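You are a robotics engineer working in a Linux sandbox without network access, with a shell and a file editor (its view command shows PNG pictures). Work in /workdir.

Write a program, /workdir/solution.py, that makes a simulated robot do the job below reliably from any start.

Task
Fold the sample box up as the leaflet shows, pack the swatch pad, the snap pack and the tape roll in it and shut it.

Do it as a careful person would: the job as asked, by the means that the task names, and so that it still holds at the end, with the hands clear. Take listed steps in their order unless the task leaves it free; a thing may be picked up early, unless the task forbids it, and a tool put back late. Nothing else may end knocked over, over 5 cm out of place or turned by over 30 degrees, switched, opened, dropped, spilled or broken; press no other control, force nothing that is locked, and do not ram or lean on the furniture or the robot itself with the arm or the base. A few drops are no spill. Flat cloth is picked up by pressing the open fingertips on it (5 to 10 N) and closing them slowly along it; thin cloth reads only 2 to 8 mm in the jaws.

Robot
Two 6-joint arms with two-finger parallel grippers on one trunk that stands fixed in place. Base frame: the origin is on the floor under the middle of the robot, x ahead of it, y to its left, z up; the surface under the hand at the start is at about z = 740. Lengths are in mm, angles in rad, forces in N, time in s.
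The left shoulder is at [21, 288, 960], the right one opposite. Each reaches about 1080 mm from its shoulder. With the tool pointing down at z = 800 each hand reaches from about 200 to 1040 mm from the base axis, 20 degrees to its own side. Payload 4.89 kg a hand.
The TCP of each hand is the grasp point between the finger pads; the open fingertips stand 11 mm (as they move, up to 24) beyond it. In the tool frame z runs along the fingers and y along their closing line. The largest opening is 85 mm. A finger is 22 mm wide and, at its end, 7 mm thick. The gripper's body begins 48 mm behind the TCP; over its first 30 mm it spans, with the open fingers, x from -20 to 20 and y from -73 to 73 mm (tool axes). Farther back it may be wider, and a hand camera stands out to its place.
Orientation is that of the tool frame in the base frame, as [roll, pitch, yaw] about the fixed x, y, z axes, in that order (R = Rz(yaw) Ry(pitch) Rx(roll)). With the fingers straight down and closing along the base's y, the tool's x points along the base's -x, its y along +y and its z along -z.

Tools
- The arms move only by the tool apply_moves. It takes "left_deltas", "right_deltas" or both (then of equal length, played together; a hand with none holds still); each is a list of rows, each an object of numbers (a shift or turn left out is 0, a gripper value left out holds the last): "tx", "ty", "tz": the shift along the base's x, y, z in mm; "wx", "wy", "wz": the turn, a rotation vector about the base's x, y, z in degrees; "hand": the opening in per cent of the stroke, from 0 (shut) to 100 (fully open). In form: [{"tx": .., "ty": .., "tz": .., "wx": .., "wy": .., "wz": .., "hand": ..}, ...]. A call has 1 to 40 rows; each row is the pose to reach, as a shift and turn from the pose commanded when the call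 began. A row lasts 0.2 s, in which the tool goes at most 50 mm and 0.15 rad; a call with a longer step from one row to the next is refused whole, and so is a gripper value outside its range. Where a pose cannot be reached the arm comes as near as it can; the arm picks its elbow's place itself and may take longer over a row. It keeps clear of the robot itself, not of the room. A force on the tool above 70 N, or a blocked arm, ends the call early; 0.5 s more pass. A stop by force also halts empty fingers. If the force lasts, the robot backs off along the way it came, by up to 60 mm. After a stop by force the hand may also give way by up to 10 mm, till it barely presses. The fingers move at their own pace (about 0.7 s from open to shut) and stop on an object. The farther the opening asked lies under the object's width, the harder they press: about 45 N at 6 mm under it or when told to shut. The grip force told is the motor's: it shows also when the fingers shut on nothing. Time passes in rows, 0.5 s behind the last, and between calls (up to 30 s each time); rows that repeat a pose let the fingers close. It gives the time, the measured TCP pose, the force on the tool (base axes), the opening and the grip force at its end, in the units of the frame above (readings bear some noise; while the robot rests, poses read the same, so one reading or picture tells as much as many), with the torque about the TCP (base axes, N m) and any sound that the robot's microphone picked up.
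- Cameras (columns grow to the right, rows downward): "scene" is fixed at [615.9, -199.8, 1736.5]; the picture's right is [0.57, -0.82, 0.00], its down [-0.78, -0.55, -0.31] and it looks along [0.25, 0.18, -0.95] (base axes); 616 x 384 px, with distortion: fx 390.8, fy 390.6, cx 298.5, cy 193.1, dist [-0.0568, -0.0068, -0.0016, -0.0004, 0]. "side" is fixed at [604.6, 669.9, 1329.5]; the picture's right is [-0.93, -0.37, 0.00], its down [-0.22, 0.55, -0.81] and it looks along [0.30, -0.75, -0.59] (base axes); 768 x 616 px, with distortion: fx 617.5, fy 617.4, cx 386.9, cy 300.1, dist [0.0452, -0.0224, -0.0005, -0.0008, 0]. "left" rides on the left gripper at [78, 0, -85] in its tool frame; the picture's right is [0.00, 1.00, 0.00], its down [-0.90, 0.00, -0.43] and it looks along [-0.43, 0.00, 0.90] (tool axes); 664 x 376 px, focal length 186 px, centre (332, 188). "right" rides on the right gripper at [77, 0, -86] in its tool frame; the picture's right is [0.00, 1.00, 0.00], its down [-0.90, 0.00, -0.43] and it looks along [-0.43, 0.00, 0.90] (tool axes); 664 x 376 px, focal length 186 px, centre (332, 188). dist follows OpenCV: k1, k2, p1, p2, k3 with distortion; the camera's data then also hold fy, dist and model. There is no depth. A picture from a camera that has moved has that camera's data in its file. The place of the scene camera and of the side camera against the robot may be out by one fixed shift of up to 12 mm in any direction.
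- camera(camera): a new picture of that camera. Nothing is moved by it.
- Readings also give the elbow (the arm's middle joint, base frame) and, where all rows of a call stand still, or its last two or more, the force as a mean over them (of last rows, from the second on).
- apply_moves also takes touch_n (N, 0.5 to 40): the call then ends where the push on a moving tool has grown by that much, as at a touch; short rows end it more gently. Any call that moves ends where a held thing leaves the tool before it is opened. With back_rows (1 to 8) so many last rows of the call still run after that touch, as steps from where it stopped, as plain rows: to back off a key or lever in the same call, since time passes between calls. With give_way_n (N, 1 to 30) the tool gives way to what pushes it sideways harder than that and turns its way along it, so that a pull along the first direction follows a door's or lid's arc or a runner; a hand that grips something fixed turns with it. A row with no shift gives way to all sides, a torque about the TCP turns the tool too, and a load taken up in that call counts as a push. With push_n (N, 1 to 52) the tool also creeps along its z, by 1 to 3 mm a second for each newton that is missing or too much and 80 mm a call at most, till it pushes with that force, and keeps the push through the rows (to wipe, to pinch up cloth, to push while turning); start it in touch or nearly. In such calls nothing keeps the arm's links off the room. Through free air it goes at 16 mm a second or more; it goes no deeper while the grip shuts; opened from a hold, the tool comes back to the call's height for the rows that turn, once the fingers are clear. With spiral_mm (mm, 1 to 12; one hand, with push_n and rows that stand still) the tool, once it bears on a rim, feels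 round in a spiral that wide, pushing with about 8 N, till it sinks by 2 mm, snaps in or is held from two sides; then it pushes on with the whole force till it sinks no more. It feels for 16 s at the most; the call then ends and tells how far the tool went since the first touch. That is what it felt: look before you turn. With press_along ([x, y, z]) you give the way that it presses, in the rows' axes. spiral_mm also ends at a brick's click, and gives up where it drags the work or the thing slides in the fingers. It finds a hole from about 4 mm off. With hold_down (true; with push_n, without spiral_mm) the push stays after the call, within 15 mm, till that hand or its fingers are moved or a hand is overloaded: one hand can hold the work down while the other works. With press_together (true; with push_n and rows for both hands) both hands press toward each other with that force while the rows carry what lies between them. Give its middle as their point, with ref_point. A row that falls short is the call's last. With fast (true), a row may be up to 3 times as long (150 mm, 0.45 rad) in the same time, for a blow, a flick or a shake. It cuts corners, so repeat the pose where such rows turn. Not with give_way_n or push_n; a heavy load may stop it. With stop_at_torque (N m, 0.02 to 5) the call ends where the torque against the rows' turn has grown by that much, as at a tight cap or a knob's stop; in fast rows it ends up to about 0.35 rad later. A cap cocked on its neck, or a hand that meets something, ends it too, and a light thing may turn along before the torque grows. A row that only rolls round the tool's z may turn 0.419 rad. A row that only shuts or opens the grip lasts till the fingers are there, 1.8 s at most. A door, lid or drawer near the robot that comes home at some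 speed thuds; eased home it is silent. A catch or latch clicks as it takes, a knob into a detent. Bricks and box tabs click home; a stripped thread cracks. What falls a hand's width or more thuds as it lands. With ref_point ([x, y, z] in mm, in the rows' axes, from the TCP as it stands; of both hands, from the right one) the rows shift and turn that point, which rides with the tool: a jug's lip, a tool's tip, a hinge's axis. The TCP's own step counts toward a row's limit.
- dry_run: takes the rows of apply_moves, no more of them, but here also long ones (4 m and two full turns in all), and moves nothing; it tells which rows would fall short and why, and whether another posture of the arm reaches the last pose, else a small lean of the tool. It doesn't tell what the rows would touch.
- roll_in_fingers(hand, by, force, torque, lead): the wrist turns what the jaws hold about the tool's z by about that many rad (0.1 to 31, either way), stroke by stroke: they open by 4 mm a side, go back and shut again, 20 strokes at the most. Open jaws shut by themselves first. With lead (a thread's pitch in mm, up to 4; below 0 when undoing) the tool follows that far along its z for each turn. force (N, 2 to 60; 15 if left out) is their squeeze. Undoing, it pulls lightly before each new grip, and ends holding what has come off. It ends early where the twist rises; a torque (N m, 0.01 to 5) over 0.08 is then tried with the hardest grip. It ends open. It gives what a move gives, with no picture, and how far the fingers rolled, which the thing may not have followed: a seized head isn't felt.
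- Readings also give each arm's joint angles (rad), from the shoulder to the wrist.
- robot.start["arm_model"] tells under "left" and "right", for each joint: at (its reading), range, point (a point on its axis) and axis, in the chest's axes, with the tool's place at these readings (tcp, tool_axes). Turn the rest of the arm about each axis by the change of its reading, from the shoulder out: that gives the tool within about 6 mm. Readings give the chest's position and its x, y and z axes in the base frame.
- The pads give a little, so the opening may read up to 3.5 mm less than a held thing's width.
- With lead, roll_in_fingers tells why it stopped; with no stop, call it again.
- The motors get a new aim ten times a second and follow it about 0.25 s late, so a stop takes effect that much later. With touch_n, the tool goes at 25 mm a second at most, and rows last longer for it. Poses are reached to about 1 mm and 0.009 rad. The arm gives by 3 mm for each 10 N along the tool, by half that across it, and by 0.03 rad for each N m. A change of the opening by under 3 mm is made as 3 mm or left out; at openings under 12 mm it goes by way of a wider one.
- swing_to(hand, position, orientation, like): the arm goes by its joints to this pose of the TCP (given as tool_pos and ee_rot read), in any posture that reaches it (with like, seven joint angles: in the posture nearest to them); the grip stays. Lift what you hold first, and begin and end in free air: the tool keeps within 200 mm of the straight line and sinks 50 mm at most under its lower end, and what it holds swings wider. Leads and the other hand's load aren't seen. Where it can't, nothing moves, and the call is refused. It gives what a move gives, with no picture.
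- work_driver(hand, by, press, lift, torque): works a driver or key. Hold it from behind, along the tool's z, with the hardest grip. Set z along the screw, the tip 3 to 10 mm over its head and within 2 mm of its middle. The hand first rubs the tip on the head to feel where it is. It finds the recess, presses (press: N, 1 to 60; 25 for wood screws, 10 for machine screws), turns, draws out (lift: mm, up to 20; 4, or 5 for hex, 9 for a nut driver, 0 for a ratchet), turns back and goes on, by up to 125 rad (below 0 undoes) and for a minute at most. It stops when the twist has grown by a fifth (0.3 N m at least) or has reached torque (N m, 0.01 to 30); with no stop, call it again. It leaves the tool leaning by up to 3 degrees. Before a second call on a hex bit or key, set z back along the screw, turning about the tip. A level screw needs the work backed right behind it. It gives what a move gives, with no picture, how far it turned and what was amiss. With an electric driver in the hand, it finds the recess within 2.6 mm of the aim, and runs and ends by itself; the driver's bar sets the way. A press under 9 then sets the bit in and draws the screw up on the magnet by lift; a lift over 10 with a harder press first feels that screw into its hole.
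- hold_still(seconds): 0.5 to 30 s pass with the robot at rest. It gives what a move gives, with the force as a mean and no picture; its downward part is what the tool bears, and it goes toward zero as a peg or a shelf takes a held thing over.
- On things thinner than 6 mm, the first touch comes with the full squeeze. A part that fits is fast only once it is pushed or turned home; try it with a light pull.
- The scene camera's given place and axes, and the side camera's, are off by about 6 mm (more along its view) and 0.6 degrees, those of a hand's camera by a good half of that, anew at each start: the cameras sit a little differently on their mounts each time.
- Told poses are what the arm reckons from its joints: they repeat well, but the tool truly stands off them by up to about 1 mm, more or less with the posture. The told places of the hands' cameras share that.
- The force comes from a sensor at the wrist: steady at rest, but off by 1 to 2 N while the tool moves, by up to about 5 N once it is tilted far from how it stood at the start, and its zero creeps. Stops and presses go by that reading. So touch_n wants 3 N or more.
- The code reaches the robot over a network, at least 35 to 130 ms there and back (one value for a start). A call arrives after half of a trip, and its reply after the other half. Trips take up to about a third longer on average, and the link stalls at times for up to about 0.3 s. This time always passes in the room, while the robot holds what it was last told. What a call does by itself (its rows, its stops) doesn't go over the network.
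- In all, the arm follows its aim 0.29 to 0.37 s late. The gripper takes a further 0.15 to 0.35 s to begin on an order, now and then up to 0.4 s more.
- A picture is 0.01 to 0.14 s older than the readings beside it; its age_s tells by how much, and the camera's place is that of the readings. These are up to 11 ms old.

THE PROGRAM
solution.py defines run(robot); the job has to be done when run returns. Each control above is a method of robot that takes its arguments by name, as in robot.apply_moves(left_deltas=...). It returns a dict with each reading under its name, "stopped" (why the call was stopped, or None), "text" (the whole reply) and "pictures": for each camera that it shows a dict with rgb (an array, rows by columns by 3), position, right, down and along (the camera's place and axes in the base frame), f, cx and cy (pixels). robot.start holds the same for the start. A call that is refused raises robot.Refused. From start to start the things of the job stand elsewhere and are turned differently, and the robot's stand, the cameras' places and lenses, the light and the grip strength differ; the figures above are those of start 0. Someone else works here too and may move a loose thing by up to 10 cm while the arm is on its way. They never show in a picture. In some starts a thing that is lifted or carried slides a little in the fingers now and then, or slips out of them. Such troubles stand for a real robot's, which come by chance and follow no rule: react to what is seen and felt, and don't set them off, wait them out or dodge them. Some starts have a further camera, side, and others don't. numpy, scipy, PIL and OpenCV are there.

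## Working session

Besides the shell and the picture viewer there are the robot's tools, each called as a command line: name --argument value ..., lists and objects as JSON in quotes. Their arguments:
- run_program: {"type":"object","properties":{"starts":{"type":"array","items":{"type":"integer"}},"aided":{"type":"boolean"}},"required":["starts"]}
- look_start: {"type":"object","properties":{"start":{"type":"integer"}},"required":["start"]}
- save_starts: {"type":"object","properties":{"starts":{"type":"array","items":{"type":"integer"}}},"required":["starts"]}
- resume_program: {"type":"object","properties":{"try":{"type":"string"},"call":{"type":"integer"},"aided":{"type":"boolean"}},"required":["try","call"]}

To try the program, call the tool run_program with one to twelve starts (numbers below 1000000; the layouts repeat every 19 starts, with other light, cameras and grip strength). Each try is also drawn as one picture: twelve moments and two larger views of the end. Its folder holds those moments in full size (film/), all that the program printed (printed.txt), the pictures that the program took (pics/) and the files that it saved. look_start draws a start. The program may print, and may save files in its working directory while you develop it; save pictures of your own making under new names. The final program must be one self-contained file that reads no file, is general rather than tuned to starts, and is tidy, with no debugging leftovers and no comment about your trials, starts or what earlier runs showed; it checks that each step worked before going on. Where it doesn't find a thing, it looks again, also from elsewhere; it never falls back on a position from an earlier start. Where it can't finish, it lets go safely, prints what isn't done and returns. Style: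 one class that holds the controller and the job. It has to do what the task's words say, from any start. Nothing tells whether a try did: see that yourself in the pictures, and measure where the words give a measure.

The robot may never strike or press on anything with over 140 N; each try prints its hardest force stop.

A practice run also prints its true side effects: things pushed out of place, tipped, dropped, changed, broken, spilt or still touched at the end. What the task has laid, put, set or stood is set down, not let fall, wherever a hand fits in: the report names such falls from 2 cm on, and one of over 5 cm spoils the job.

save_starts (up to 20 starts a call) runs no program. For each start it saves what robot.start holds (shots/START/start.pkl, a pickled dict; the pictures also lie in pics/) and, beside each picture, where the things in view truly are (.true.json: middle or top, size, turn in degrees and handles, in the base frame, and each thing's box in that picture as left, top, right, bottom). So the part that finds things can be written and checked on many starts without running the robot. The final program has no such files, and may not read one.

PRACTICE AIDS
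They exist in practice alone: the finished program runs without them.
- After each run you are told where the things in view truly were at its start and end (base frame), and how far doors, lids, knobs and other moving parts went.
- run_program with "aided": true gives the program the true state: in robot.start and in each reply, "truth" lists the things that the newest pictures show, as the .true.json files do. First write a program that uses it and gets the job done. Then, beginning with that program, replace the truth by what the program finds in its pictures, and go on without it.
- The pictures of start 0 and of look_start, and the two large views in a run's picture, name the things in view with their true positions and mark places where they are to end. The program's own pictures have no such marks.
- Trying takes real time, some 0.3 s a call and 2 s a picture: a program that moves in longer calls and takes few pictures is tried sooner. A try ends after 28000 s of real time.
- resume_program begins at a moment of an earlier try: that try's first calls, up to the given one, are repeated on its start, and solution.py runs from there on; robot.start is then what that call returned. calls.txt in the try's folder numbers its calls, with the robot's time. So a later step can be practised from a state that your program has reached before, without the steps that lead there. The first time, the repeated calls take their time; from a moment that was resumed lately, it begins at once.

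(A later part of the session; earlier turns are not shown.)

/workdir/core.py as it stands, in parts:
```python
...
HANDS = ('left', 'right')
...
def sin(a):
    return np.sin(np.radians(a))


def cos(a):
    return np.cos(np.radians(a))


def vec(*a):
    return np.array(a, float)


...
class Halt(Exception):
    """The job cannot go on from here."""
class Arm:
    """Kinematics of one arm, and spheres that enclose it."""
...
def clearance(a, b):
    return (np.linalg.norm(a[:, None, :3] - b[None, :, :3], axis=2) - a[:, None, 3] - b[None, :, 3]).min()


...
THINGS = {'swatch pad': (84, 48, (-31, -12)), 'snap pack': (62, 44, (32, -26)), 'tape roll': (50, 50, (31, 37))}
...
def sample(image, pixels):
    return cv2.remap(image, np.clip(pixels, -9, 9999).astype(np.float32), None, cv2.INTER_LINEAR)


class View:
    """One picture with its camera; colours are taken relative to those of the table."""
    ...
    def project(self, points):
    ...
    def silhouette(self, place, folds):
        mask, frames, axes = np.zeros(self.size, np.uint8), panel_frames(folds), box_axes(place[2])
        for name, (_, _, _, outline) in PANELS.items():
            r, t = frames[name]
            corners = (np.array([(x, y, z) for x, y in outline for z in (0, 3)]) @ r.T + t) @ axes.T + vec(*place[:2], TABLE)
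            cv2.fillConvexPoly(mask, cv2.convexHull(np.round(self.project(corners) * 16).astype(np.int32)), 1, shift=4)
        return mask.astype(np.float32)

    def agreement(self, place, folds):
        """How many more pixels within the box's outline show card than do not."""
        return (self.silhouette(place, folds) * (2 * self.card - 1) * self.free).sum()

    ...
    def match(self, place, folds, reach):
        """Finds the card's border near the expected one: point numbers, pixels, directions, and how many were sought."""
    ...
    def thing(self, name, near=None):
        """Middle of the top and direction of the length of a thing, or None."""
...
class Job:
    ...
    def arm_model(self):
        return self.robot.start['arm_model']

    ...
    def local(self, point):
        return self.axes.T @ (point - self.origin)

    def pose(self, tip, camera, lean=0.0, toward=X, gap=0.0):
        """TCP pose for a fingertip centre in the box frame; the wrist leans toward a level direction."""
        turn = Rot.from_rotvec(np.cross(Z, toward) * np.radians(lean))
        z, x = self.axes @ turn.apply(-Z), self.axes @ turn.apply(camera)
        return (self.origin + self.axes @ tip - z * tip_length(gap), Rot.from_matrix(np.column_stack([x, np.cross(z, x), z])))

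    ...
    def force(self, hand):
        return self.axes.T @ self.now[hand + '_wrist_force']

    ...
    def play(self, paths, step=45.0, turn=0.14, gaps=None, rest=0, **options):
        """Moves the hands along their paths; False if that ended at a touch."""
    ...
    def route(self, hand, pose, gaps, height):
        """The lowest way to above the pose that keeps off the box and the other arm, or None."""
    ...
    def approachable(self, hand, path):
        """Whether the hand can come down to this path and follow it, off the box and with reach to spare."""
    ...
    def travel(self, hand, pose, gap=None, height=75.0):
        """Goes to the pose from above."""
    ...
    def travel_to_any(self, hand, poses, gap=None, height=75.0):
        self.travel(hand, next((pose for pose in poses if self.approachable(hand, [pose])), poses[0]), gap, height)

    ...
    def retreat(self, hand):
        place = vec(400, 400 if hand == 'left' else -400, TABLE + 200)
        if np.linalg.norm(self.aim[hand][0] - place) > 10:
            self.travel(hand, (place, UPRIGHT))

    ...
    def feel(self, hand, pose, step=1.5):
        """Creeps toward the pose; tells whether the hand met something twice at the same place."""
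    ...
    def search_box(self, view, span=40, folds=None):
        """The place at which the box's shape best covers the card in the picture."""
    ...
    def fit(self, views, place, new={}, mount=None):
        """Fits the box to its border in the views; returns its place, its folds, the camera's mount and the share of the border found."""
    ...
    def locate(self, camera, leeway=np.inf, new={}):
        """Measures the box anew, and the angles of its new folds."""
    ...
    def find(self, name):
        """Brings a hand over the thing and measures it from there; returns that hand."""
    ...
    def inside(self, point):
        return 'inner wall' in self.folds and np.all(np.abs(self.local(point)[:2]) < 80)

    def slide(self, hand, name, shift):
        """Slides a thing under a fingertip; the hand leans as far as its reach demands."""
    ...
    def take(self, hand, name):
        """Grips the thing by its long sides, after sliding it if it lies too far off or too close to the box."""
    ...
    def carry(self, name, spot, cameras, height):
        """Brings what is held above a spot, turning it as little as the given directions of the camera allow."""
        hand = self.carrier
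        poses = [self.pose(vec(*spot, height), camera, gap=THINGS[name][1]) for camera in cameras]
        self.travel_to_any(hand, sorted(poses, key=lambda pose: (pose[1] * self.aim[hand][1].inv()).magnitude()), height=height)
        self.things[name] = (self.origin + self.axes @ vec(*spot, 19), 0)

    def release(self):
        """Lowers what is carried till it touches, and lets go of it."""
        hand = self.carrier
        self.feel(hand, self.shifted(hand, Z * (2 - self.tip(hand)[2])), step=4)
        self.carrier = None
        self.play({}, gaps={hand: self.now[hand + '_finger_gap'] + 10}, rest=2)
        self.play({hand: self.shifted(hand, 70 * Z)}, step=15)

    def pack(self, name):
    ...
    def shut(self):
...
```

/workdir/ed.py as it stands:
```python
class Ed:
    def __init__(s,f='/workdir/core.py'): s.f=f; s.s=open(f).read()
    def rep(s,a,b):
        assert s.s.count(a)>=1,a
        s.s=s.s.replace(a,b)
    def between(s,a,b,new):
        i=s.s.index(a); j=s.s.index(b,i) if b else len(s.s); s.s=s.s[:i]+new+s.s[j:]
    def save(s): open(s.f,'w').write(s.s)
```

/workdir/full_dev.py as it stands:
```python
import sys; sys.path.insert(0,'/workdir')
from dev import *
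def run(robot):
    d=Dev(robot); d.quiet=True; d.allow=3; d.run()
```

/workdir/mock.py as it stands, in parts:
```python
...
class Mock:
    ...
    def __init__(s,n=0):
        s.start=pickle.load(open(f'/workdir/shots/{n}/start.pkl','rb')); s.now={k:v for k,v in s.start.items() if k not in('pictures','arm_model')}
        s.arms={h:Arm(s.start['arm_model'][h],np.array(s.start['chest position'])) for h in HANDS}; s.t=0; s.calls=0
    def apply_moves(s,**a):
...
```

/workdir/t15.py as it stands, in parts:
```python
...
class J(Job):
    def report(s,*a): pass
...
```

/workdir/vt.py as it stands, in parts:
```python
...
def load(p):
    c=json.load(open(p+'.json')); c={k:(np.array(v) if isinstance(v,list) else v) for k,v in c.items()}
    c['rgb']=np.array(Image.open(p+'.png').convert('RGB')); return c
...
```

```bash
cd /workdir && python3 - <<'E'
from ed import Ed
e=Ed()
e.between("            angles = np.r_[np.arange(0, 14, 2)","            push = self.force(hand) @ out",'''            path = [at(edge, floor - 2)] * 2 + [at(edge - 5, floor - 2)] * 4 + [lifted(a) for a in range(0, 11, 2)]
            for stage in [path] + [lifted(a) for a in np.arange(12, 21, 1.2)]:
                self.play({hand: stage}, step=8)
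            self.play({hand: [lifted(a) for a in np.linspace(22, upto, int(upto / 5))]}, step=8, rest=2)
''')
e.rep('''        """Lifts a flat panel by friction on its edge; a pause on the way sets the crease, so that a second go grips better."""
        def at(r, h):
            return self.pose(crease + out * (r + 11) + Z * h, camera)
''','''        """Lifts a flat panel by friction on its edge, in small stages while the crease begins to yield."""
        def at(r, h):
            return self.pose(crease + out * (r + 11) + Z * h, camera)
        def lifted(a):
            r = edge - np.interp(a, [10, 38], [5, press])
            return at(r * cos(a), floor + r * sin(a))
''')
e.save()
E
cp full_dev.py solution.py
```

```text
(no output)
```

run_program --starts '[14,15,16,17,18]' --aided true

```text
start 14: the program ran to its end; ended at 1109 s after 529 calls; force stops 0; side effects: none; picture: runs/060_start14/film.png
truly, at the start (base frame, mm): sample box middle [826.0, -42.0, 741.0], turned 20.0 degrees; swatch pad middle [859.0, 363.0, 749.0], turned 142.0 degrees; sample box inside top [826.0, -40.0, 743.0], turned 20.0 degrees; snap pack middle [976.0, -257.0, 749.0], turned 11.0 degrees; tape roll middle [744.0, -305.0, 750.0], turned 43.0 degrees; sample box lid flap middle [721.0, 246.0, 741.0], turned to 0.0 degrees (shut 90.0, open 0.0); sample box left lid wing middle [658.0, 123.0, 741.0], turned to 0.0 degrees (shut 90.0, open 0.0); sample box lid middle [755.0, 155.0, 741.0], turned to 0.0 degrees (shut 90.0, open 0.0); sample box left back ear middle [685.0, 20.0, 741.0], turned to 0.0 degrees (shut 90.0, open 0.0); sample box right lid wing middle [849.0, 193.0, 741.0], turned to 0.0 degrees (shut 90.0, open 0.0); sample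 box back wall middle [790.0, 59.0, 741.0], turned to -0.0 degrees (shut 90.0, open 0.0); sample box left front ear middle [758.0, -181.0, 741.0], turned to -0.0 degrees (shut 90.0, open 0.0); sample box left side middle [721.0, -80.0, 741.0], turned to 0.0 degrees (shut 90.0, open 0.0); sample box right back ear middle [895.0, 97.0, 741.0], turned to 0.0 degrees (shut 90.0, open 0.0)
truly, at the end (base frame, mm): sample box middle [664.0, -79.0, 741.0], turned 7.0 degrees; swatch pad middle [633.0, -96.0, 752.0], turned 97.0 degrees; sample box inside top [663.0, -78.0, 743.0], turned 7.0 degrees; snap pack middle [699.0, -102.0, 752.0], turned 98.0 degrees; tape roll middle [690.0, -37.0, 753.0], turned -42.0 degrees; sample box wall top middle [673.0, -157.0, 793.0], turned to 88.8 degrees (shut 90.0, open 0.0); sample box front wall middle [674.0, -160.0, 767.0], turned to 89.4 degrees (shut 90.0, open 0.0); sample box right front ear middle [730.0, -150.0, 767.0], turned to 89.6 degrees (shut 90.0, open 0.0); sample box inner wall middle [673.0, -153.0, 768.0], turned to 90.4 degrees (shut 90.0, open 0.0); sample box lid flap middle [672.0, -149.0, 771.0], turned to 87.0 degrees (shut 90.0, open 0.0); sample box left front ear middle [616.0, -164.0, 767.0], turned to 89.6 degrees (shut 90.0, open 0.0); sample box lid middle [663.0, -72.0, 792.0], turned to 92.7 degrees (shut 90.0, open 0.0); sample box right lid wing middle [744.0, -65.0, 772.0], turned to 91.1 degrees (shut 90.0, open 0.0); sample box right side middle [750.0, -68.0, 767.0], turned to 89.3 degrees (shut 90.0, open 0.0); sample box left lid wing middle [581.0, -86.0, 772.0], turned to 89.0 degrees (shut 90.0, open 0.0); sample box left side middle [577.0, -90.0, 767.0], turned to 89.3 degrees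 (shut 90.0, open 0.0)
truly, parts that move: sample box lid flap turns from 90 (shut) to 0 (open) degrees: 0 at the start, 0 to 107.1 on the way, 87 at the end; sample box left lid wing turns from 90 (shut) to 0 (open) degrees: 0 at the start, 0 to 153.6 on the way, 89 at the end; sample box lid turns from 90 (shut) to 0 (open) degrees: 0 at the start, -0.7 to 92.7 on the way, 92.7 at the end; sample box left back ear turns from 90 (shut) to 0 (open) degrees: 0 at the start, -7.1 to 161.8 on the way, 89.6 at the end; sample box right lid wing turns from 90 (shut) to 0 (open) degrees: 0 at the start, 0 to 153.6 on the way, 91.1 at the end; sample box back wall turns from 90 (shut) to 0 (open) degrees: -0 at the start, -0.2 to 90.7 on the way, 87.5 at the end; sample box left front ear turns from 90 (shut) to 0 (open) degrees: -0 at the start, -7.1 to 142.7 on the way, 89.6 at the end; sample box left side turns from 90 (shut) to 0 (open) degrees: 0 at the start, -0.1 to 138 on the way, 89.3 at the end
Could not pack the snap pack: the box does not look as it should.
The box is folded, packed and shut.

start 15: the program ran to its end; ended at 1140 s after 549 calls; force stops 0; side effects: none; picture: runs/060_start15/film.png
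truly, at the start (base frame, mm): sample box middle [760.0, -44.0, 741.0], turned 3.0 degrees; swatch pad middle [839.0, 406.0, 749.0], turned -16.0 degrees; sample box inside top [760.0, -42.0, 743.0], turned 3.0 degrees; snap pack middle [686.0, -302.0, 749.0], turned 158.0 degrees; tape roll middle [827.0, -286.0, 750.0], turned 40.0 degrees; sample box left lid wing middle [646.0, 163.0, 741.0], turned to 0.0 degrees (shut 90.0, open 0.0); sample box left back ear middle [642.0, 56.0, 741.0], turned to 0.0 degrees (shut 90.0, open 0.0); sample box lid flap middle [742.0, 263.0, 741.0], turned to 0.0 degrees (shut 90.0, open 0.0); sample box lid middle [748.0, 165.0, 741.0], turned to 0.0 degrees (shut 90.0, open 0.0); sample box left front ear middle [654.0, -157.0, 741.0], turned to -0.0 degrees (shut 90.0, open 0.0); sample box back wall middle [754.0, 64.0, 741.0], turned to -0.0 degrees (shut 90.0, open 0.0); sample box left side middle [648.0, -50.0, 741.0], turned to 0.0 degrees (shut 90.0, open 0.0); sample box inner wall middle [770.0, -208.0, 741.0], turned to -0.0 degrees (shut 90.0, open 0.0); sample box wall top middle [768.0, -180.0, 741.0], turned to -0.0 degrees (shut 90.0, open 0.0); sample box front wall middle [766.0, -151.0, 741.0], turned to -0.0 degrees (shut 90.0, open 0.0); sample box right lid wing middle [849.0, 175.0, 741.0], turned to 0.0 degrees (shut 90.0, open 0.0)
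truly, at the end (base frame, mm): sample box middle [668.0, -81.0, 741.0], turned 4.0 degrees; swatch pad middle [637.0, -96.0, 752.0], turned -87.0 degrees; sample box inside top [668.0, -79.0, 743.0], turned 4.0 degrees; snap pack middle [702.0, -106.0, 752.0], turned 94.0 degrees; tape roll middle [697.0, -41.0, 753.0], turned -47.0 degrees; sample box wall top middle [673.0, -159.0, 793.0], turned to 90.3 degrees (shut 90.0, open 0.0); sample box front wall middle [674.0, -163.0, 767.0], turned to 89.4 degrees (shut 90.0, open 0.0); sample box right front ear middle [731.0, -156.0, 767.0], turned to 89.6 degrees (shut 90.0, open 0.0); sample box inner wall middle [673.0, -156.0, 767.0], turned to 88.9 degrees (shut 90.0, open 0.0); sample box lid flap middle [673.0, -151.0, 772.0], turned to 87.3 degrees (shut 90.0, open 0.0); sample box left front ear middle [616.0, -163.0, 767.0], turned to 89.6 degrees (shut 90.0, open 0.0); sample box lid middle [668.0, -74.0, 793.0], turned to 92.4 degrees (shut 90.0, open 0.0); sample box right lid wing middle [750.0, -72.0, 773.0], turned to 90.5 degrees (shut 90.0, open 0.0); sample box right side middle [755.0, -76.0, 767.0], turned to 89.3 degrees (shut 90.0, open 0.0); sample box left lid wing middle [586.0, -82.0, 773.0], turned to 89.5 degrees (shut 90.0, open 0.0); sample box left side middle [582.0, -86.0, 767.0], turned to 89.3 degrees (shut 90.0, open 0.0)
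truly, parts that move: sample box left lid wing turns from 90 (shut) to 0 (open) degrees: 0 at the start, 0 to 151.9 on the way, 89.5 at the end; sample box left back ear turns from 90 (shut) to 0 (open) degrees: 0 at the start, -6.4 to 160.4 on the way, 89.4 at the end; sample box lid flap turns from 90 (shut) to 0 (open) degrees: 0 at the start, 0 to 108.3 on the way, 87.3 at the end; sample box lid turns from 90 (shut) to 0 (open) degrees: 0 at the start, -0.9 to 92.4 on the way, 92.4 at the end; sample box left front ear turns from 90 (shut) to 0 (open) degrees: -0 at the start, -6.4 to 144 on the way, 89.6 at the end; sample box back wall turns from 90 (shut) to 0 (open) degrees: -0 at the start, -0.1 to 90.7 on the way, 87.5 at the end; sample box left side turns from 90 (shut) to 0 (open) degrees: 0 at the start, 0 to 137.7 on the way, 89.3 at the end; sample box inner wall turns from 90 (shut) to 0 (open) degrees: -0 at the start, -0 to 107.7 on the way, 88.9 at the end
The box is folded, packed and shut.

start 16: the program ran to its end; ended at 1248 s after 577 calls; force stops 0; side effects: none; picture: runs/060_start16/film.png
truly, at the start (base frame, mm): sample box middle [748.0, -36.0, 741.0], turned -1.0 degrees; swatch pad middle [681.0, 345.0, 749.0], turned -145.0 degrees; sample box inside top [748.0, -35.0, 743.0], turned -1.0 degrees; snap pack middle [937.0, -242.0, 749.0], turned 22.0 degrees; tape roll middle [957.0, -111.0, 750.0], turned 77.0 degrees; sample box inner wall middle [746.0, -201.0, 741.0], turned to -0.0 degrees (shut 90.0, open 0.0); sample box wall top middle [746.0, -172.0, 741.0], turned to -0.0 degrees (shut 90.0, open 0.0); sample box front wall middle [747.0, -144.0, 741.0], turned to -0.0 degrees (shut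 90.0, open 0.0); sample box left front ear middle [635.0, -142.0, 741.0], turned to -0.0 degrees (shut 90.0, open 0.0); sample box right front ear middle [859.0, -145.0, 741.0], turned to -0.0 degrees (shut 90.0, open 0.0); sample box lid flap middle [752.0, 270.0, 741.0], turned to 0.0 degrees (shut 90.0, open 0.0); sample box left lid wing middle [649.0, 177.0, 741.0], turned to 0.0 degrees (shut 90.0, open 0.0); sample box left side middle [636.0, -35.0, 741.0], turned to 0.0 degrees (shut 90.0, open 0.0); sample box lid middle [751.0, 173.0, 741.0], turned to 0.0 degrees (shut 90.0, open 0.0); sample box right side middle [860.0, -38.0, 741.0], turned to 0.0 degrees (shut 90.0, open 0.0); sample box right lid wing middle [852.0, 175.0, 741.0], turned to 0.0 degrees (shut 90.0, open 0.0)
truly, at the end (base frame, mm): sample box middle [675.0, -82.0, 741.0], turned 5.0 degrees; swatch pad middle [639.0, -95.0, 752.0], turned -82.0 degrees; sample box inside top [675.0, -80.0, 743.0], turned 5.0 degrees; snap pack middle [708.0, -104.0, 752.0], turned 95.0 degrees; tape roll middle [702.0, -44.0, 753.0], turned 141.0 degrees; sample box wall top middle [681.0, -160.0, 793.0], turned to 90.2 degrees (shut 90.0, open 0.0); sample box front wall middle [682.0, -164.0, 767.0], turned to 89.4 degrees (shut 90.0, open 0.0); sample box right front ear middle [739.0, -155.0, 767.0], turned to 89.6 degrees (shut 90.0, open 0.0); sample box inner wall middle [681.0, -156.0, 767.0], turned to 89.0 degrees (shut 90.0, open 0.0); sample box lid flap middle [681.0, -152.0, 771.0], turned to 87.0 degrees (shut 90.0, open 0.0); sample box left front ear middle [624.0, -165.0, 767.0], turned to 89.6 degrees (shut 90.0, open 0.0); sample box lid middle [674.0, -75.0, 792.0], turned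 to 92.7 degrees (shut 90.0, open 0.0); sample box right lid wing middle [756.0, -71.0, 773.0], turned to 91.2 degrees (shut 90.0, open 0.0); sample box right side middle [761.0, -75.0, 767.0], turned to 89.3 degrees (shut 90.0, open 0.0); sample box left lid wing middle [593.0, -85.0, 773.0], turned to 89.4 degrees (shut 90.0, open 0.0); sample box left side middle [588.0, -89.0, 767.0], turned to 89.3 degrees (shut 90.0, open 0.0)
truly, parts that move: sample box inner wall turns from 90 (shut) to 0 (open) degrees: -0 at the start, -0 to 107.5 on the way, 89 at the end; sample box wall top turns from 90 (shut) to 0 (open) degrees: -0 at the start, -0 to 107.8 on the way, 90.2 at the end; sample box front wall turns from 90 (shut) to 0 (open) degrees: -0 at the start, -0 to 90.8 on the way, 89.4 at the end; sample box left front ear turns from 90 (shut) to 0 (open) degrees: -0 at the start, -6.8 to 143.5 on the way, 89.6 at the end; sample box right front ear turns from 90 (shut) to 0 (open) degrees: -0 at the start, -8.7 to 143.2 on the way, 89.6 at the end; sample box lid flap turns from 90 (shut) to 0 (open) degrees: 0 at the start, 0 to 104.7 on the way, 87 at the end; sample box left lid wing turns from 90 (shut) to 0 (open) degrees: 0 at the start, 0 to 152.8 on the way, 89.4 at the end; sample box left side turns from 90 (shut) to 0 (open) degrees: 0 at the start, 0 to 137.9 on the way, 89.3 at the end
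Could not pack the swatch pad: it slipped out of the hand.
Could not pack the snap pack: the box does not look as it should.
The box is folded, packed and shut.

start 17: the program ran to its end; ended at 1132 s after 526 calls; force stops 0; side effects: none; picture: runs/060_start17/film.png
truly, at the start (base frame, mm): sample box middle [800.0, -86.0, 741.0], turned 42.0 degrees; swatch pad middle [861.0, 303.0, 749.0], turned 164.0 degrees; sample box inside top [799.0, -85.0, 743.0], turned 42.0 degrees; snap pack middle [975.0, -317.0, 749.0], turned -129.0 degrees; tape roll middle [938.0, -415.0, 750.0], turned -12.0 degrees; sample box lid flap middle [594.0, 141.0, 741.0], turned to 0.0 degrees (shut 90.0, open 0.0); sample box lid middle [659.0, 69.0, 741.0], turned to -0.0 degrees (shut 90.0, open 0.0); sample box left lid wing middle [582.0, 3.0, 741.0], turned to 0.0 degrees (shut 90.0, open 0.0); sample box right lid wing middle [733.0, 140.0, 741.0], turned to 0.0 degrees (shut 90.0, open 0.0); sample box back wall middle [728.0, -7.0, 741.0], turned to -0.0 degrees (shut 90.0, open 0.0); sample box left side middle [717.0, -161.0, 741.0], turned to 0.0 degrees (shut 90.0, open 0.0); sample box left front ear middle [789.0, -241.0, 741.0], turned to -0.0 degrees (shut 90.0, open 0.0); sample box left back ear middle [645.0, -82.0, 741.0], turned to 0.0 degrees (shut 90.0, open 0.0); sample box right back ear middle [811.0, 68.0, 741.0], turned to 0.0 degrees (shut 90.0, open 0.0); sample box front wall middle [872.0, -166.0, 741.0], turned to -0.0 degrees (shut 90.0, open 0.0); sample box wall top middle [891.0, -187.0, 741.0], turned to -0.0 degrees (shut 90.0, open 0.0)
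truly, at the end (base frame, mm): sample box middle [709.0, -80.0, 741.0], turned 3.0 degrees; swatch pad middle [677.0, -94.0, 752.0], turned 92.0 degrees; sample box inside top [709.0, -78.0, 743.0], turned 3.0 degrees; snap pack middle [742.0, -105.0, 752.0], turned -87.0 degrees; tape roll middle [738.0, -39.0, 753.0], turned -98.0 degrees; sample box wall top middle [713.0, -159.0, 793.0], turned to 90.3 degrees (shut 90.0, open 0.0); sample box front wall middle [713.0, -162.0, 767.0], turned to 89.4 degrees (shut 90.0, open 0.0); sample box right front ear middle [770.0, -155.0, 767.0], turned to 89.6 degrees (shut 90.0, open 0.0); sample box inner wall middle [713.0, -155.0, 767.0], turned to 88.9 degrees (shut 90.0, open 0.0); sample box lid flap middle [713.0, -150.0, 771.0], turned to 87.1 degrees (shut 90.0, open 0.0); sample box left front ear middle [656.0, -161.0, 767.0], turned to 89.6 degrees (shut 90.0, open 0.0); sample box lid middle [709.0, -73.0, 792.0], turned to 92.5 degrees (shut 90.0, open 0.0); sample box right lid wing middle [791.0, -72.0, 773.0], turned to 90.0 degrees (shut 90.0, open 0.0); sample box right side middle [796.0, -76.0, 767.0], turned to 89.3 degrees (shut 90.0, open 0.0); sample box left lid wing middle [627.0, -80.0, 773.0], turned to 89.2 degrees (shut 90.0, open 0.0); sample box left side middle [622.0, -85.0, 767.0], turned to 89.3 degrees (shut 90.0, open 0.0)
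truly, parts that move: sample box lid flap turns from 90 (shut) to 0 (open) degrees: 0 at the start, 0 to 105.1 on the way, 87.1 at the end; sample box lid turns from 90 (shut) to 0 (open) degrees: -0 at the start, -0.9 to 92.5 on the way, 92.5 at the end; sample box left lid wing turns from 90 (shut) to 0 (open) degrees: 0 at the start, 0 to 152.3 on the way, 89.2 at the end; sample box right lid wing turns from 90 (shut) to 0 (open) degrees: 0 at the start, 0 to 152 on the way, 90 at the end; sample box back wall turns from 90 (shut) to 0 (open) degrees: -0 at the start, -0.1 to 90.7 on the way, 87.5 at the end; sample box left side turns from 90 (shut) to 0 (open) degrees: 0 at the start, 0 to 137.7 on the way, 89.3 at the end; sample box left front ear turns from 90 (shut) to 0 (open) degrees: -0 at the start, -6.5 to 141 on the way, 89.6 at the end; sample box left back ear turns from 90 (shut) to 0 (open) degrees: 0 at the start, -6.5 to 160.2 on the way, 89.4 at the end
The box is folded, packed and shut.

start 18: the program ran to its end; ended at 1141 s after 534 calls; force stops 0; side effects: none; picture: runs/060_start18/film.png
truly, at the start (base frame, mm): sample box middle [738.0, -57.0, 741.0], turned 1.0 degrees; swatch pad middle [846.0, 361.0, 749.0], turned 60.0 degrees; sample box inside top [738.0, -56.0, 743.0], turned 1.0 degrees; snap pack middle [933.0, -284.0, 749.0], turned -60.0 degrees; tape roll middle [806.0, -370.0, 750.0], turned 26.0 degrees; sample box left lid wing middle [633.0, 154.0, 741.0], turned to 0.0 degrees (shut 90.0, open 0.0); sample box lid flap middle [734.0, 249.0, 741.0], turned to 0.0 degrees (shut 90.0, open 0.0); sample box lid middle [735.0, 152.0, 741.0], turned to 0.0 degrees (shut 90.0, open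 0.0); sample box left front ear middle [627.0, -166.0, 741.0], turned to -0.0 degrees (shut 90.0, open 0.0); sample box left back ear middle [624.0, 48.0, 741.0], turned to 0.0 degrees (shut 90.0, open 0.0); sample box inner wall middle [740.0, -222.0, 741.0], turned to -0.0 degrees (shut 90.0, open 0.0); sample box wall top middle [739.0, -193.0, 741.0], turned to -0.0 degrees (shut 90.0, open 0.0); sample box front wall middle [739.0, -165.0, 741.0], turned to -0.0 degrees (shut 90.0, open 0.0); sample box right lid wing middle [837.0, 157.0, 741.0], turned to 0.0 degrees (shut 90.0, open 0.0); sample box back wall middle [736.0, 50.0, 741.0], turned to -0.0 degrees (shut 90.0, open 0.0); sample box left side middle [626.0, -59.0, 741.0], turned to 0.0 degrees (shut 90.0, open 0.0)
truly, at the end (base frame, mm): sample box middle [642.0, -79.0, 741.0], turned 1.0 degrees; swatch pad middle [606.0, -92.0, 752.0], turned 94.0 degrees; sample box inside top [642.0, -77.0, 743.0], turned 1.0 degrees; snap pack middle [674.0, -105.0, 752.0], turned -89.0 degrees; tape roll middle [672.0, -41.0, 753.0], turned -63.0 degrees; sample box wall top middle [644.0, -157.0, 793.0], turned to 90.3 degrees (shut 90.0, open 0.0); sample box front wall middle [644.0, -161.0, 767.0], turned to 89.4 degrees (shut 90.0, open 0.0); sample box right front ear middle [701.0, -156.0, 767.0], turned to 89.6 degrees (shut 90.0, open 0.0); sample box inner wall middle [643.0, -153.0, 767.0], turned to 88.9 degrees (shut 90.0, open 0.0); sample box lid flap middle [643.0, -149.0, 771.0], turned to 87.2 degrees (shut 90.0, open 0.0); sample box left front ear middle [586.0, -158.0, 767.0], turned to 89.6 degrees (shut 90.0, open 0.0); sample box lid middle [642.0, -72.0, 792.0], turned to 92.5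 degrees (shut 90.0, open 0.0); sample box right lid wing middle [724.0, -73.0, 773.0], turned to 91.2 degrees (shut 90.0, open 0.0); sample box right side middle [729.0, -77.0, 767.0], turned to 89.3 degrees (shut 90.0, open 0.0); sample box left lid wing middle [560.0, -76.0, 773.0], turned to 89.6 degrees (shut 90.0, open 0.0); sample box left side middle [555.0, -80.0, 767.0], turned to 89.3 degrees (shut 90.0, open 0.0)
truly, parts that move: sample box left lid wing turns from 90 (shut) to 0 (open) degrees: 0 at the start, 0 to 153.4 on the way, 89.6 at the end; sample box lid flap turns from 90 (shut) to 0 (open) degrees: 0 at the start, 0 to 105.1 on the way, 87.2 at the end; sample box lid turns from 90 (shut) to 0 (open) degrees: 0 at the start, -0.8 to 92.5 on the way, 92.5 at the end; sample box left front ear turns from 90 (shut) to 0 (open) degrees: -0 at the start, -7 to 143.4 on the way, 89.6 at the end; sample box left back ear turns from 90 (shut) to 0 (open) degrees: 0 at the start, -7 to 161.8 on the way, 89.4 at the end; sample box inner wall turns from 90 (shut) to 0 (open) degrees: -0 at the start, -0 to 108.3 on the way, 88.9 at the end; sample box wall top turns from 90 (shut) to 0 (open) degrees: -0 at the start, -0 to 108.4 on the way, 90.3 at the end; sample box front wall turns from 90 (shut) to 0 (open) degrees: -0 at the start, -0 to 90.8 on the way, 89.4 at the end
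Could not pack the swatch pad: the box does not look as it should.
The box is folded, packed and shut.
```

```bash
cd /workdir && ./L 5 | grep -v ^ANG
```

```text
=== 060_start14
(park tape roll 10 [ 744. -302.]->[ 756. -418.]) dd#0@0  (peels 2) #1@84 Ls82~84 (peels 2) #2@118 Rs82~84 #3@153 Lfe84,Rfe85~86~86 (peels 2) #4@188 IW3,WT56~61 (peels 2) #5@213 FW35~35 #6@234 ~90 #7@261 Lbe96,Rbe93~96~96 (peels 2) #8@288 Rw92~92 (peels 2) #9@322 Lw92~91 (peels 2) #10@357 Flap56~59 #11@392 BW36~37 [[-0.2 -0.5 0.2] 0.67]#12@414  (slide snap pack 446) [[-0.1 -0.4 -0.1] 0.37][[-52.7 -11.3 -8.9] 0.13]!! step 13 from 438 at 458 Halt('the box does not look as it should') [('pack', 986), ('locate', 552)]
#13@470  [[-0.2 -0. -0.1] 0.79]#14@473  #15@494 Flap87,Lbe90,BW88,Rbe90,Lid93~89 end 529 1108.8
=== 060_start15
(park snap pack 10 [ 683. -301.]->[ 700. -434.]) (park tape roll 27 [ 825. -285.]->[ 860. -410.]) dd#0@0  (peels 2) #1@104 Ls82~84 (peels 4) #2@138 Rs82~83 #3@190 Lfe85,Rfe84~86~86 (peels 2) #4@225 IW3,WT56~61 (peels 2) #5@250 FW35~34 #6@271 ~90 #7@295 Lbe96,Rbe95~96~96 (peels 2) #8@322 Rw91~92 (peels 2) #9@356 Lw90~93 (peels 2) #10@391 Flap55~58 #11@426 BW36~36 [[0.2 0.2 0. ] 0.74]#12@448  [[ 0.4 -1.1 0. ] 0.75]#13@472  [[ 0.6 -0.5 0.1] 0.85]#14@493  #15@514 Flap87,BW88,Lbe89,Rbe89,Lid92~93 end 549 1140.3
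=== 060_start16
(park swatch pad 10 [679. 343.]->[620. 438.]) dd#0@0  (peels 2) #1@87 Ls82~84 (peels 4) #2@121 Rs82~84 #3@172 Lfe85,Rfe85~86~86 (peels 2) #4@207 IW3,WT56~62 (peels 2) #5@232 FW35~34 #6@253 ~90 #7@277 Lbe96,Rbe93~96~96 (peels 4) #8@304 Rw92~93 (peels 2) #9@354 Lw91~93 (peels 2) #10@389 Flap55~58 #11@424 BW36~37 !! step 12 from 446 at 455 Halt('it slipped out of the hand') [('pack', 985), ('carry', 99), ('carry', 962), ('travel_to_any', 461), ('travel', 456), ('play', 398)]
[[ 0.4 2. -0.1] 0.62]#12@463  [[-0.3 0. -0.1] 0.59][[-41.4 -3.2 -0.5] 0.24]!! step 13 from 486 at 497 Halt('the box does not look as it should') [('pack', 986), ('locate', 552)]
#13@509  (slide tape roll 520) [[-0.2 -1.3 -0.3] 0.77]#14@512  #15@542 Flap87,BW88,Lbe89,Lid93,Rbe89~90 end 577 1248.2
=== 060_start17
ddd#0@0  (peels 2) #1@90 Ls82~84 (peels 2) #2@124 Rs82~82 #3@159 Lfe84,Rfe84~86~86 (peels 2) #4@194 WT56,IW3~62 (peels 2) #5@219 FW34~34 #6@240 ~90 #7@264 Lbe96,Rbe94~96~96 (peels 2) #8@291 Rw91~91 (peels 2) #9@325 Lw91~93 (peels 2) #10@360 Flap55~58 #11@395 BW36~36 [[-1.3 0.6 -0.2] 0.82]#12@417  (slide snap pack 449) [[-0.8 0.6 -0.1] 0.77]#13@441  [[-0.4 0.3 -0. ] 0.82]#14@471  #15@492 Flap87,Lbe89,Lid92,BW88,Rbe89~89 end 526 1131.9
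=== 060_start18
dd#0@0  (peels 2) #1@71 Ls82~84 (peels 4) #2@105 Rs82~83 #3@156 Lfe85,Rfe85~86~86 (peels 2) #4@191 IW3,WT56~62 (peels 2) #5@216 FW34~34 #6@237 ~90 #7@261 Lbe97,Rbe94~96~96 (peels 4) #8@288 Rw92~93 (peels 2) #9@338 Lw92~94 (peels 2) #10@373 Flap55~58 #11@408 BW35~36 [[-0.5 0.5 0.4] 0.49][[-0.2 0.4 0.4] 0.50]!! step 12 from 430 at 442 Halt('the box does not look as it should') [('pack', 986), ('locate', 552)]
#12@454  [[-0.8 -0.6 -0. ] 0.77]#13@457  [[-0.5 0.4 -0.1] 0.81]#14@478  #15@499 Flap87,Lbe89,Lid92,BW88,Rbe89~89 end 534 1141.0
```

```bash
cd /workdir; sed -i 's/if s.n-n>13: open(.log.txt.,.a.).write(f.(peels {round((s.n-n-1)\/8)}) .)/if s.n-n>25: open("log.txt","a").write(f"(peels {round((s.n-n-1)\/16)}) ")/' dev.py; cat > ov2.py <<'E'
import sys,glob,pickle
from mock import *
ims=[]
for a in sys.argv[1:]:
    r,n=a.split(':')
    d=pickle.load(open(glob.glob(f'runs/{r}/view{int(n):02d}.pkl')[0],'rb'))
    v=View(d['pic'],d['mount'],d['sph']); im=d['pic']['rgb'].copy()
    for m,c in ((v.card,(0,255,0)),(v.silhouette(d['place'],d['folds']),(0,0,255)),(v.free,(255,0,0))):
        cv2.drawContours(im,cv2.findContours((m>.5).astype(np.uint8),cv2.RETR_LIST,cv2.CHAIN_APPROX_NONE)[0],-1,c,1)
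    for p in v.match(d['place'],d['folds'],3)[1]: cv2.circle(im,tuple(p.round().astype(int).tolist()),2,(255,255,0),-1)
    im=cv2.resize(im,(664,376)); cv2.putText(im,a+d['cam'],(5,20),0,.6,(255,255,0),2); ims.append(im)
while len(ims)%2: ims.append(0*ims[0])
cv2.imwrite('v/a.png',np.vstack([np.hstack(ims[i:i+2]) for i in range(0,len(ims),2)])[...,::-1])
E
for a in 14:458 16:497 18:442; do s=${a%:*}; echo 060_start$s:$(head -${a#*:} runs/060_start$s/full.txt | grep -c came); done > /tmp/l; python3 ov2.py $(cat /tmp/l) 057_start7:47
```

```text
(no output)
```

View /workdir/v/a.png

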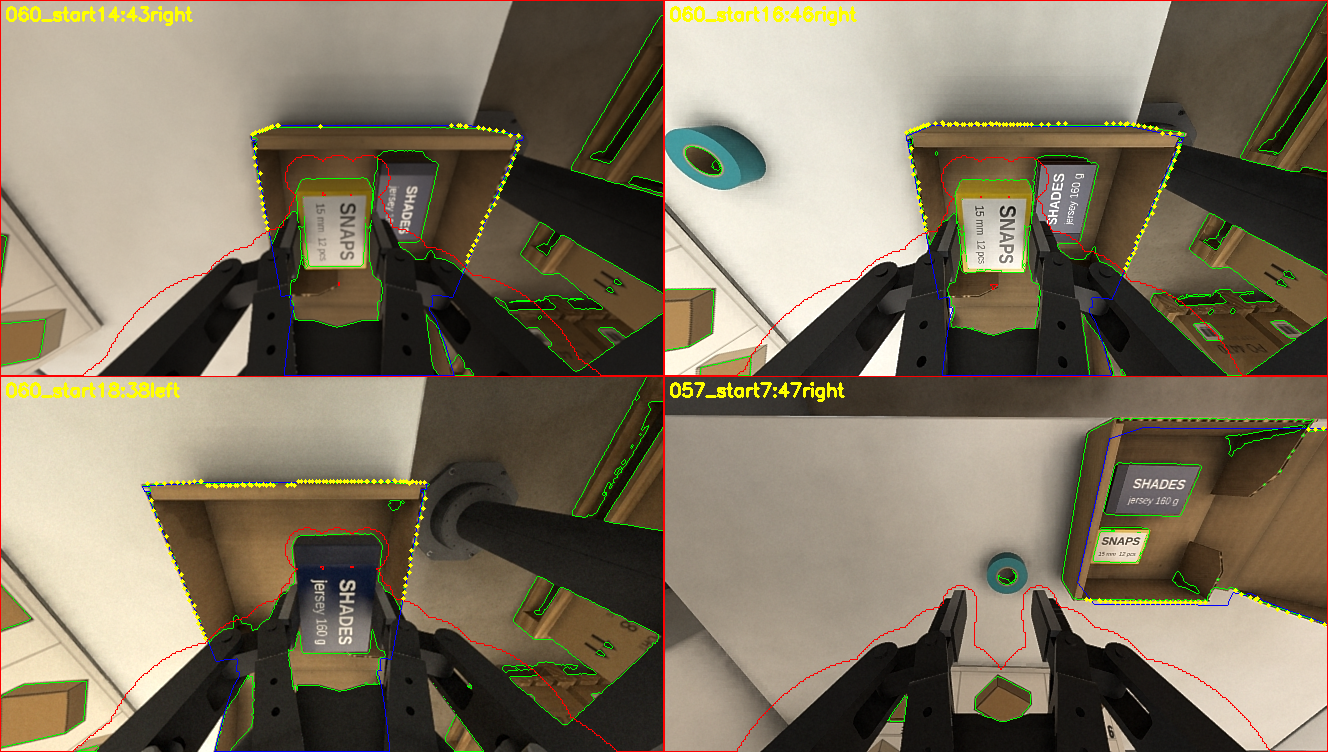

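```bash
cd /workdir && cat > t13.py <<'E'
import sys,glob,pickle,json
from mock import *
R=[]
for f in sorted(glob.glob(f'runs/{sys.argv[1]}*/view*.pkl')):
    d=pickle.load(open(f,'rb'))
    if d['cam'] not in HANDS or 'back wall' not in d['folds'] or d['ang'].get('Lid',0)>20 or len(d['sph'])>100: continue
    n='swatch pad'
    t=d['truth'].get(n)
    if not t or np.linalg.norm(np.array(d['pic']['position'][:2])-t['centre'][:2])>170: continue
    v=View(d['pic'],d['mount'],d['sph'])
    a=np.radians(np.arange(0,360,10)); p=vec(*t['centre'])+np.c_[19*np.cos(a),19*np.sin(a),0*a+10]
    px=v.project(p[None]); r,g,b=[sample(x,px)[0] for x in (v.red,v.green,v.blue)]
    k=g<np.percentile(g,60); s=v.thing(n)
    R.append((round(float(np.median((b-g)[k])),2),round(float(np.median(g[k])),2),f[5:-4].replace('/view',':'),(v.position-t['centre']).round(),s and (s[0]-t['centre'])[:2]))
for r in sorted(R,key=lambda r:r[0])[:10]: print(*r)
E
python3 t13.py '0[56][057]'
```

```text
0.13 -0.63 057_start7:47 [ -26. -162.  222.] [-0.   1.8]
0.17 -0.67 057_start10:45 [ 33. -33. 193.] [-0.3  0.1]
0.17 -0.75 060_start18:44 [ 32. -27. 194.] [0. 0.]
0.18 -0.67 055_start7:41 [ 36. -35. 186.] [-0.4  0.4]
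0.18 -0.68 057_start7:44 [ 34. -36. 186.] [-0.3  0.6]
0.18 -0.71 057_start7:48 [  72. -154.  186.] [-1.2  2.3]
0.18 -0.66 060_start16:49 [ 43. -29. 188.] [-0.2  0.1]
0.19 -0.75 055_start3:42 [ 34. -29. 186.] [0. 0.]
0.19 -0.78 060_start15:46 [ 38. -27. 187.] [-0.1 -0.8]
0.2 -0.77 055_start6:46 [ 35. -27. 193.] [-1.9 -0.3]
```

```bash
cd /workdir && cp core.py core_v4.py && python3 - <<'E'
import re
from ed import Ed
e=Ed()
# --- robustness
e.between("        place, angles, _, share = self.fit([view], self.place, new)","        moved = np.linalg.norm((place",'''        fits = [self.fit([view], self.place, new)]
        if fits[0][-1] < 0.6:
            fits.append(self.fit([view], self.search_box(view, folds=folds)[1], new))
        place, angles, _, share = max(fits, key=lambda fit: fit[-1])
        if share < 0.5:
            raise Halt('the box does not look as it should')
        if any(view.agreement(place, {**angles, name: 0}) > view.agreement(place, angles) + 50 for name in new):
            raise Halt('a fold has not taken')
''')
e.between("    def find(self, name):","    # Setting the blank right",'''    def find(self, name):
        """Brings a hand over the thing and measures it from there; returns that hand."""
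        looks = self.looks()
        for aside in itertools.cycle((0, 50, -50)):
            for _ in range(4):
                if not self.things[name]:
                    break
                spot = self.things[name][0]
                hand, idle = HANDS if spot[1] > 0 else HANDS[::-1]
                home = self.home(hand, spot)
                above = self.local(spot) + Z * 75 + np.cross(home, Z) * aside
                self.retreat(idle)
                self.travel_to_any(hand, [self.pose(above + home * back, home, lean, home)
                                          for back, lean in ((-45, 0), (-5, 0), (15, 15), (35, 30), (100, 35))]
                                   + [self.pose(above + home * 30 + Z * 90, home)], gap=85)
                self.things[name] = self.view(hand).thing(name, spot)
                if self.things[name] and np.linalg.norm(self.things[name][0] - spot) < 25:
                    return hand
            view = next(looks, None)
            if view is None:
                raise Halt('the %s is not to be seen' % name)
            self.things[name] = view.thing(name)

''')
e.rep("self.travel(hand, at(0, 12), gap=0, height=40)\n        self.feel(hand, at(0, -10))","self.travel(hand, at(0, 40), gap=0, height=40)\n        self.feel(hand, at(0, -10), step=3)")
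e.rep("self.approachable(hand, [at(0, 0), at(1, 0)])","self.approachable(hand, [at(0, 40), at(0, 0), at(1, 0)])")
e.between("    def take(self","    def carry(",'''    def take(self, hand, name):
        """Grips the thing by its long sides, after sliding it if it lies too far off, too close to the box or on its edge."""
        length, width, _ = THINGS[name]
        misses = 0
        for again in range(8):
            hand = self.find(name) if again else hand
            spot, angle = self.things[name]
            home, (x, y, _) = self.home(hand, spot), self.local(spot)
            turns = angle + np.arange(0, 360, 180 if length > width else 30)
            cameras = sorted((self.axes.T @ vec(cos(a), sin(a), 0) for a in turns), key=lambda camera: -camera @ home)
            grips = [self.pose(vec(x, y, 8 if self.inside(spot) else 5), camera, gap=width) for camera in cameras]
            self.play({}, gaps={hand: width + 22})
            grip = next((grip for grip in grips if self.approachable(hand, [grip])), None)
            if misses > 1:
                across, misses = self.axes.T @ vec(-sin(angle), cos(angle), 0), 0
                self.slide(hand, name, 30 * across * np.sign(across @ vec(x, y, 0)))
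            elif grip:
                self.travel(hand, grip, height=60)
                self.play({}, gaps={hand: width - 6}, rest=2)
                if width - 4.5 < self.now[hand + '_finger_gap'] < width + 5:
                    self.carrier = hand
                    return
                self.play({}, gaps={hand: width + 22})
                misses += 1
            elif self.inside(spot):
                self.slide(hand, name, vec(-x, -y, 0) / 2)
            else:
                self.slide(hand, name, 70 * home if x > 170 or not -170 < y < 300 else -40 * Y if y < -85 else 40 * X)
        raise Halt('the %s cannot be gripped' % name)

''')
e.between("    def pack(self","    def shut(",'''    def pack(self, name):
        length, width, slot = THINGS[name]
        for attempt in range(7):
            hand = self.find(name)
            spot, angle = self.things[name]
            miss = vec(*slot, 19) - self.local(spot)
            placed, askew = np.linalg.norm(miss) < 10, length > width and abs(cos(angle - self.place[2])) > 0.3
            if placed and not askew or self.inside(spot) and attempt > 4:
                return
            if self.inside(spot) and not placed:
                self.slide(hand, name, miss)
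            else:
                self.take(hand, name)
                self.carry(name, (slot[0], 25), (Y, -Y), 68)
                self.locate(self.carrier)
                self.carry(name, slot, (Y, -Y), 68)
                self.release()
        raise Halt('the %s does not come to lie in the box' % name)

''')
e.rep("way = self.route(hand, path[0], {}, 40)","way = self.route(hand, path[0], {}, 60)")
e.rep("gap=0, height=40)","gap=0, height=60)")
# --- hooks out
e.rep("        self.debug = matches, misses(p)\n","")
e.rep("        self.debug = 'under fingers', score, place - self.place\n        self.report()\n","")
e.s=re.sub(r"        self.debug = 'lid'.*\n        self.report\(\)\n","",e.s)
e.rep("        self.least = before = clearance(*body.values())\n","        least = min(4.0, clearance(*body.values()) - 1)\n")
e.rep("            self.least = min(self.least, clearance(*body.values()))\n            if self.least < min(4.0, before - 1):\n","            if clearance(*body.values()) < least:\n")
e.rep("    def arm_model(self):\n        return self.robot.start['arm_model']\n\n","")
e.rep("self.arm_model()[h]","self.now['arm_model'][h]")
e.rep("if camera in robot.start.get('pictures', ()) or camera == 'scene']","if camera in self.now['pictures']]")
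e.rep("import re\n","import itertools\nimport re\nfrom types import SimpleNamespace\n")
assert 'debug' not in e.s and 'report' not in e.s
# --- helper classes become functions
def unclass(name,var,ctor,renames):
    i=e.s.index('class %s'%name); j=re.search(r'\n\n\n(def|class) ',e.s[i:]).start()+i
    body=e.s[i:j].split('\n'); doc=body[1].strip(); body='\n'.join(l[4:] for l in body[3:])
    body=body.replace('\n\ndef ','\n\n\ndef ')
    body=re.sub(r'def __init__\(self, (.*)\):\n',r'def %s(\1):\n    %s\n    self = SimpleNamespace()\n'%(ctor,doc),body)
    k=body.index('\n\n\ndef '); body=body[:k]+'\n    return self'+body[k:]
    for a,b in renames.items():
        body=body.replace('def %s('%a,'def %s('%b).replace('self.%s('%a,'%s(self, '%b)
    e.s=e.s[:i]+re.sub(r'\bself\b',var,body)+e.s[j:]
A={'forward':'forward','solve':'inverse','spheres':'arm_spheres'}
V={'remount':'remount','project':'project','plan':'ground_plan','silhouette':'silhouette','agreement':'agreement','rim':'rim_pixels','match':'match_rim','room':'free_room','thing':'spot_thing'}
unclass('Arm','arm','make_arm',A); unclass('View','view','make_view',V)
for a,b in A.items(): e.s=re.sub(r'(self\.arms\[\w+\])\.%s\('%a,r'%s(\1, '%b,e.s)
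for a,b in V.items(): e.s=re.sub(r'(self\.view\(hand\)|self\.seen|\bview|\bv)\.%s\('%a,r'%s(\1, '%b,e.s)
e.s=e.s.replace(', )',')').replace('Arm(','make_arm(').replace('View(','make_view(')
e.rep('class Halt(Exception):\n    """The job cannot go on from here."""\n\n\n','')
e.s=e.s.replace('Halt','RuntimeError')
e.save()
E
sed -n 1,95p core.py | tail -58; python3 -m pyflakes core.py 2>&1 | head
```

```text
def make_arm(model, chest):
    """Kinematics of one arm, and spheres that enclose it."""
    arm = SimpleNamespace()
    used = [0, 1, 3, 4, 5, 6]
    arm.used = used
    arm.at = np.array(model['at'])[used]
    arm.range = np.array(model['range'])[used]
    arm.point = np.array(model['point'])[used] + chest
    arm.axis = np.array([unit(np.array(model['axis'][i])) for i in used])
    arm.tcp = np.array(model['tcp']) + chest
    arm.turn = Rot.from_matrix(np.array(model['tool_axes']).T).as_matrix()
    return arm


def forward(arm, q):
    r, t, points, axes = np.eye(3), np.zeros(3), [], []
    for p, a, turn in zip(arm.point, arm.axis, Rot.from_rotvec(arm.axis * (q - arm.at)[:, None]).as_matrix()):
        points.append(r @ p + t)
        axes.append(r @ a)
        r, t = r @ turn, t + r @ (p - turn @ p)
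    return r @ arm.tcp + t, r @ arm.turn, np.array(points), np.array(axes)


def inverse(arm, pose, q):
    """Joint angles near q that reach the pose, or None."""
    for _ in range(25):
        p, r, points, axes = forward(arm, q)
        error = np.r_[pose[0] - p, 300 * (pose[1] * Rot.from_matrix(r.T)).as_rotvec()]
        if np.linalg.norm(error) < 0.3:
            return q if np.all((q > arm.range[:, 0] + 0.03) & (q < arm.range[:, 1] - 0.03)) else None
        jac = np.vstack([np.cross(axes, p - points).T, 300 * axes.T])
        change = np.linalg.solve(jac.T @ jac + 4 * np.eye(6), jac.T @ error)
        q = q + change * min(1.0, 0.3 / np.abs(change).max())
    return None


def arm_spheres(arm, q, gap, loaded=False):
    """Rows of x, y, z, radius; the fingers come first."""
    p, r, points, _ = forward(arm, q)
    end, half = tip_length(gap), gap / 2
    hand = [(x, s * y, z, size) for s in (-1, 1) for x, y, z, size in
            [(sx, half + 3, end - depth, 7) for sx in (-5, 5) for depth in (7, 19)] +
            [(0, half + 9, end - 35, 15), (0, 26 + half * 0.65, end - 52, 17), (0, 46 + half * 0.2, -50, 20),
             (0, 46 + half * 0.2, -70, 20), (0, 15 + half * 0.2, -42, 20)]]
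    hand += [(89, 0, -104, 30), (55, 0, -108, 14)] + [(0, 0, z, 43) for z in range(-90, -276, -37)]
    hand += [(x, y, end - 2, 10) for x in (-36, -12, 12, 36) for y in (-18, 0, 18) if loaded]
    hand = np.array(hand, float)
    hand[:, :3] = hand[:, :3] @ r.T + p
    elbow, first, second, third = points[2], points[3], points[4], p - 242 * r[:, 2]
    links = [np.linspace(second + 0.2 * (second - third), third, 4), np.linspace(first + 0.15 * (first - second), second, 5),
             np.linspace(elbow, first, 10)]
    return np.vstack([hand] + [np.c_[link, np.full(len(link), 46.0)] for link in links])


def clearance(a, b):
    return (np.linalg.norm(a[:, None, :3] - b[None, :, :3], axis=2) - a[:, None, 3] - b[None, :, 3]).min()
python3.13: No module named pyflakes
```

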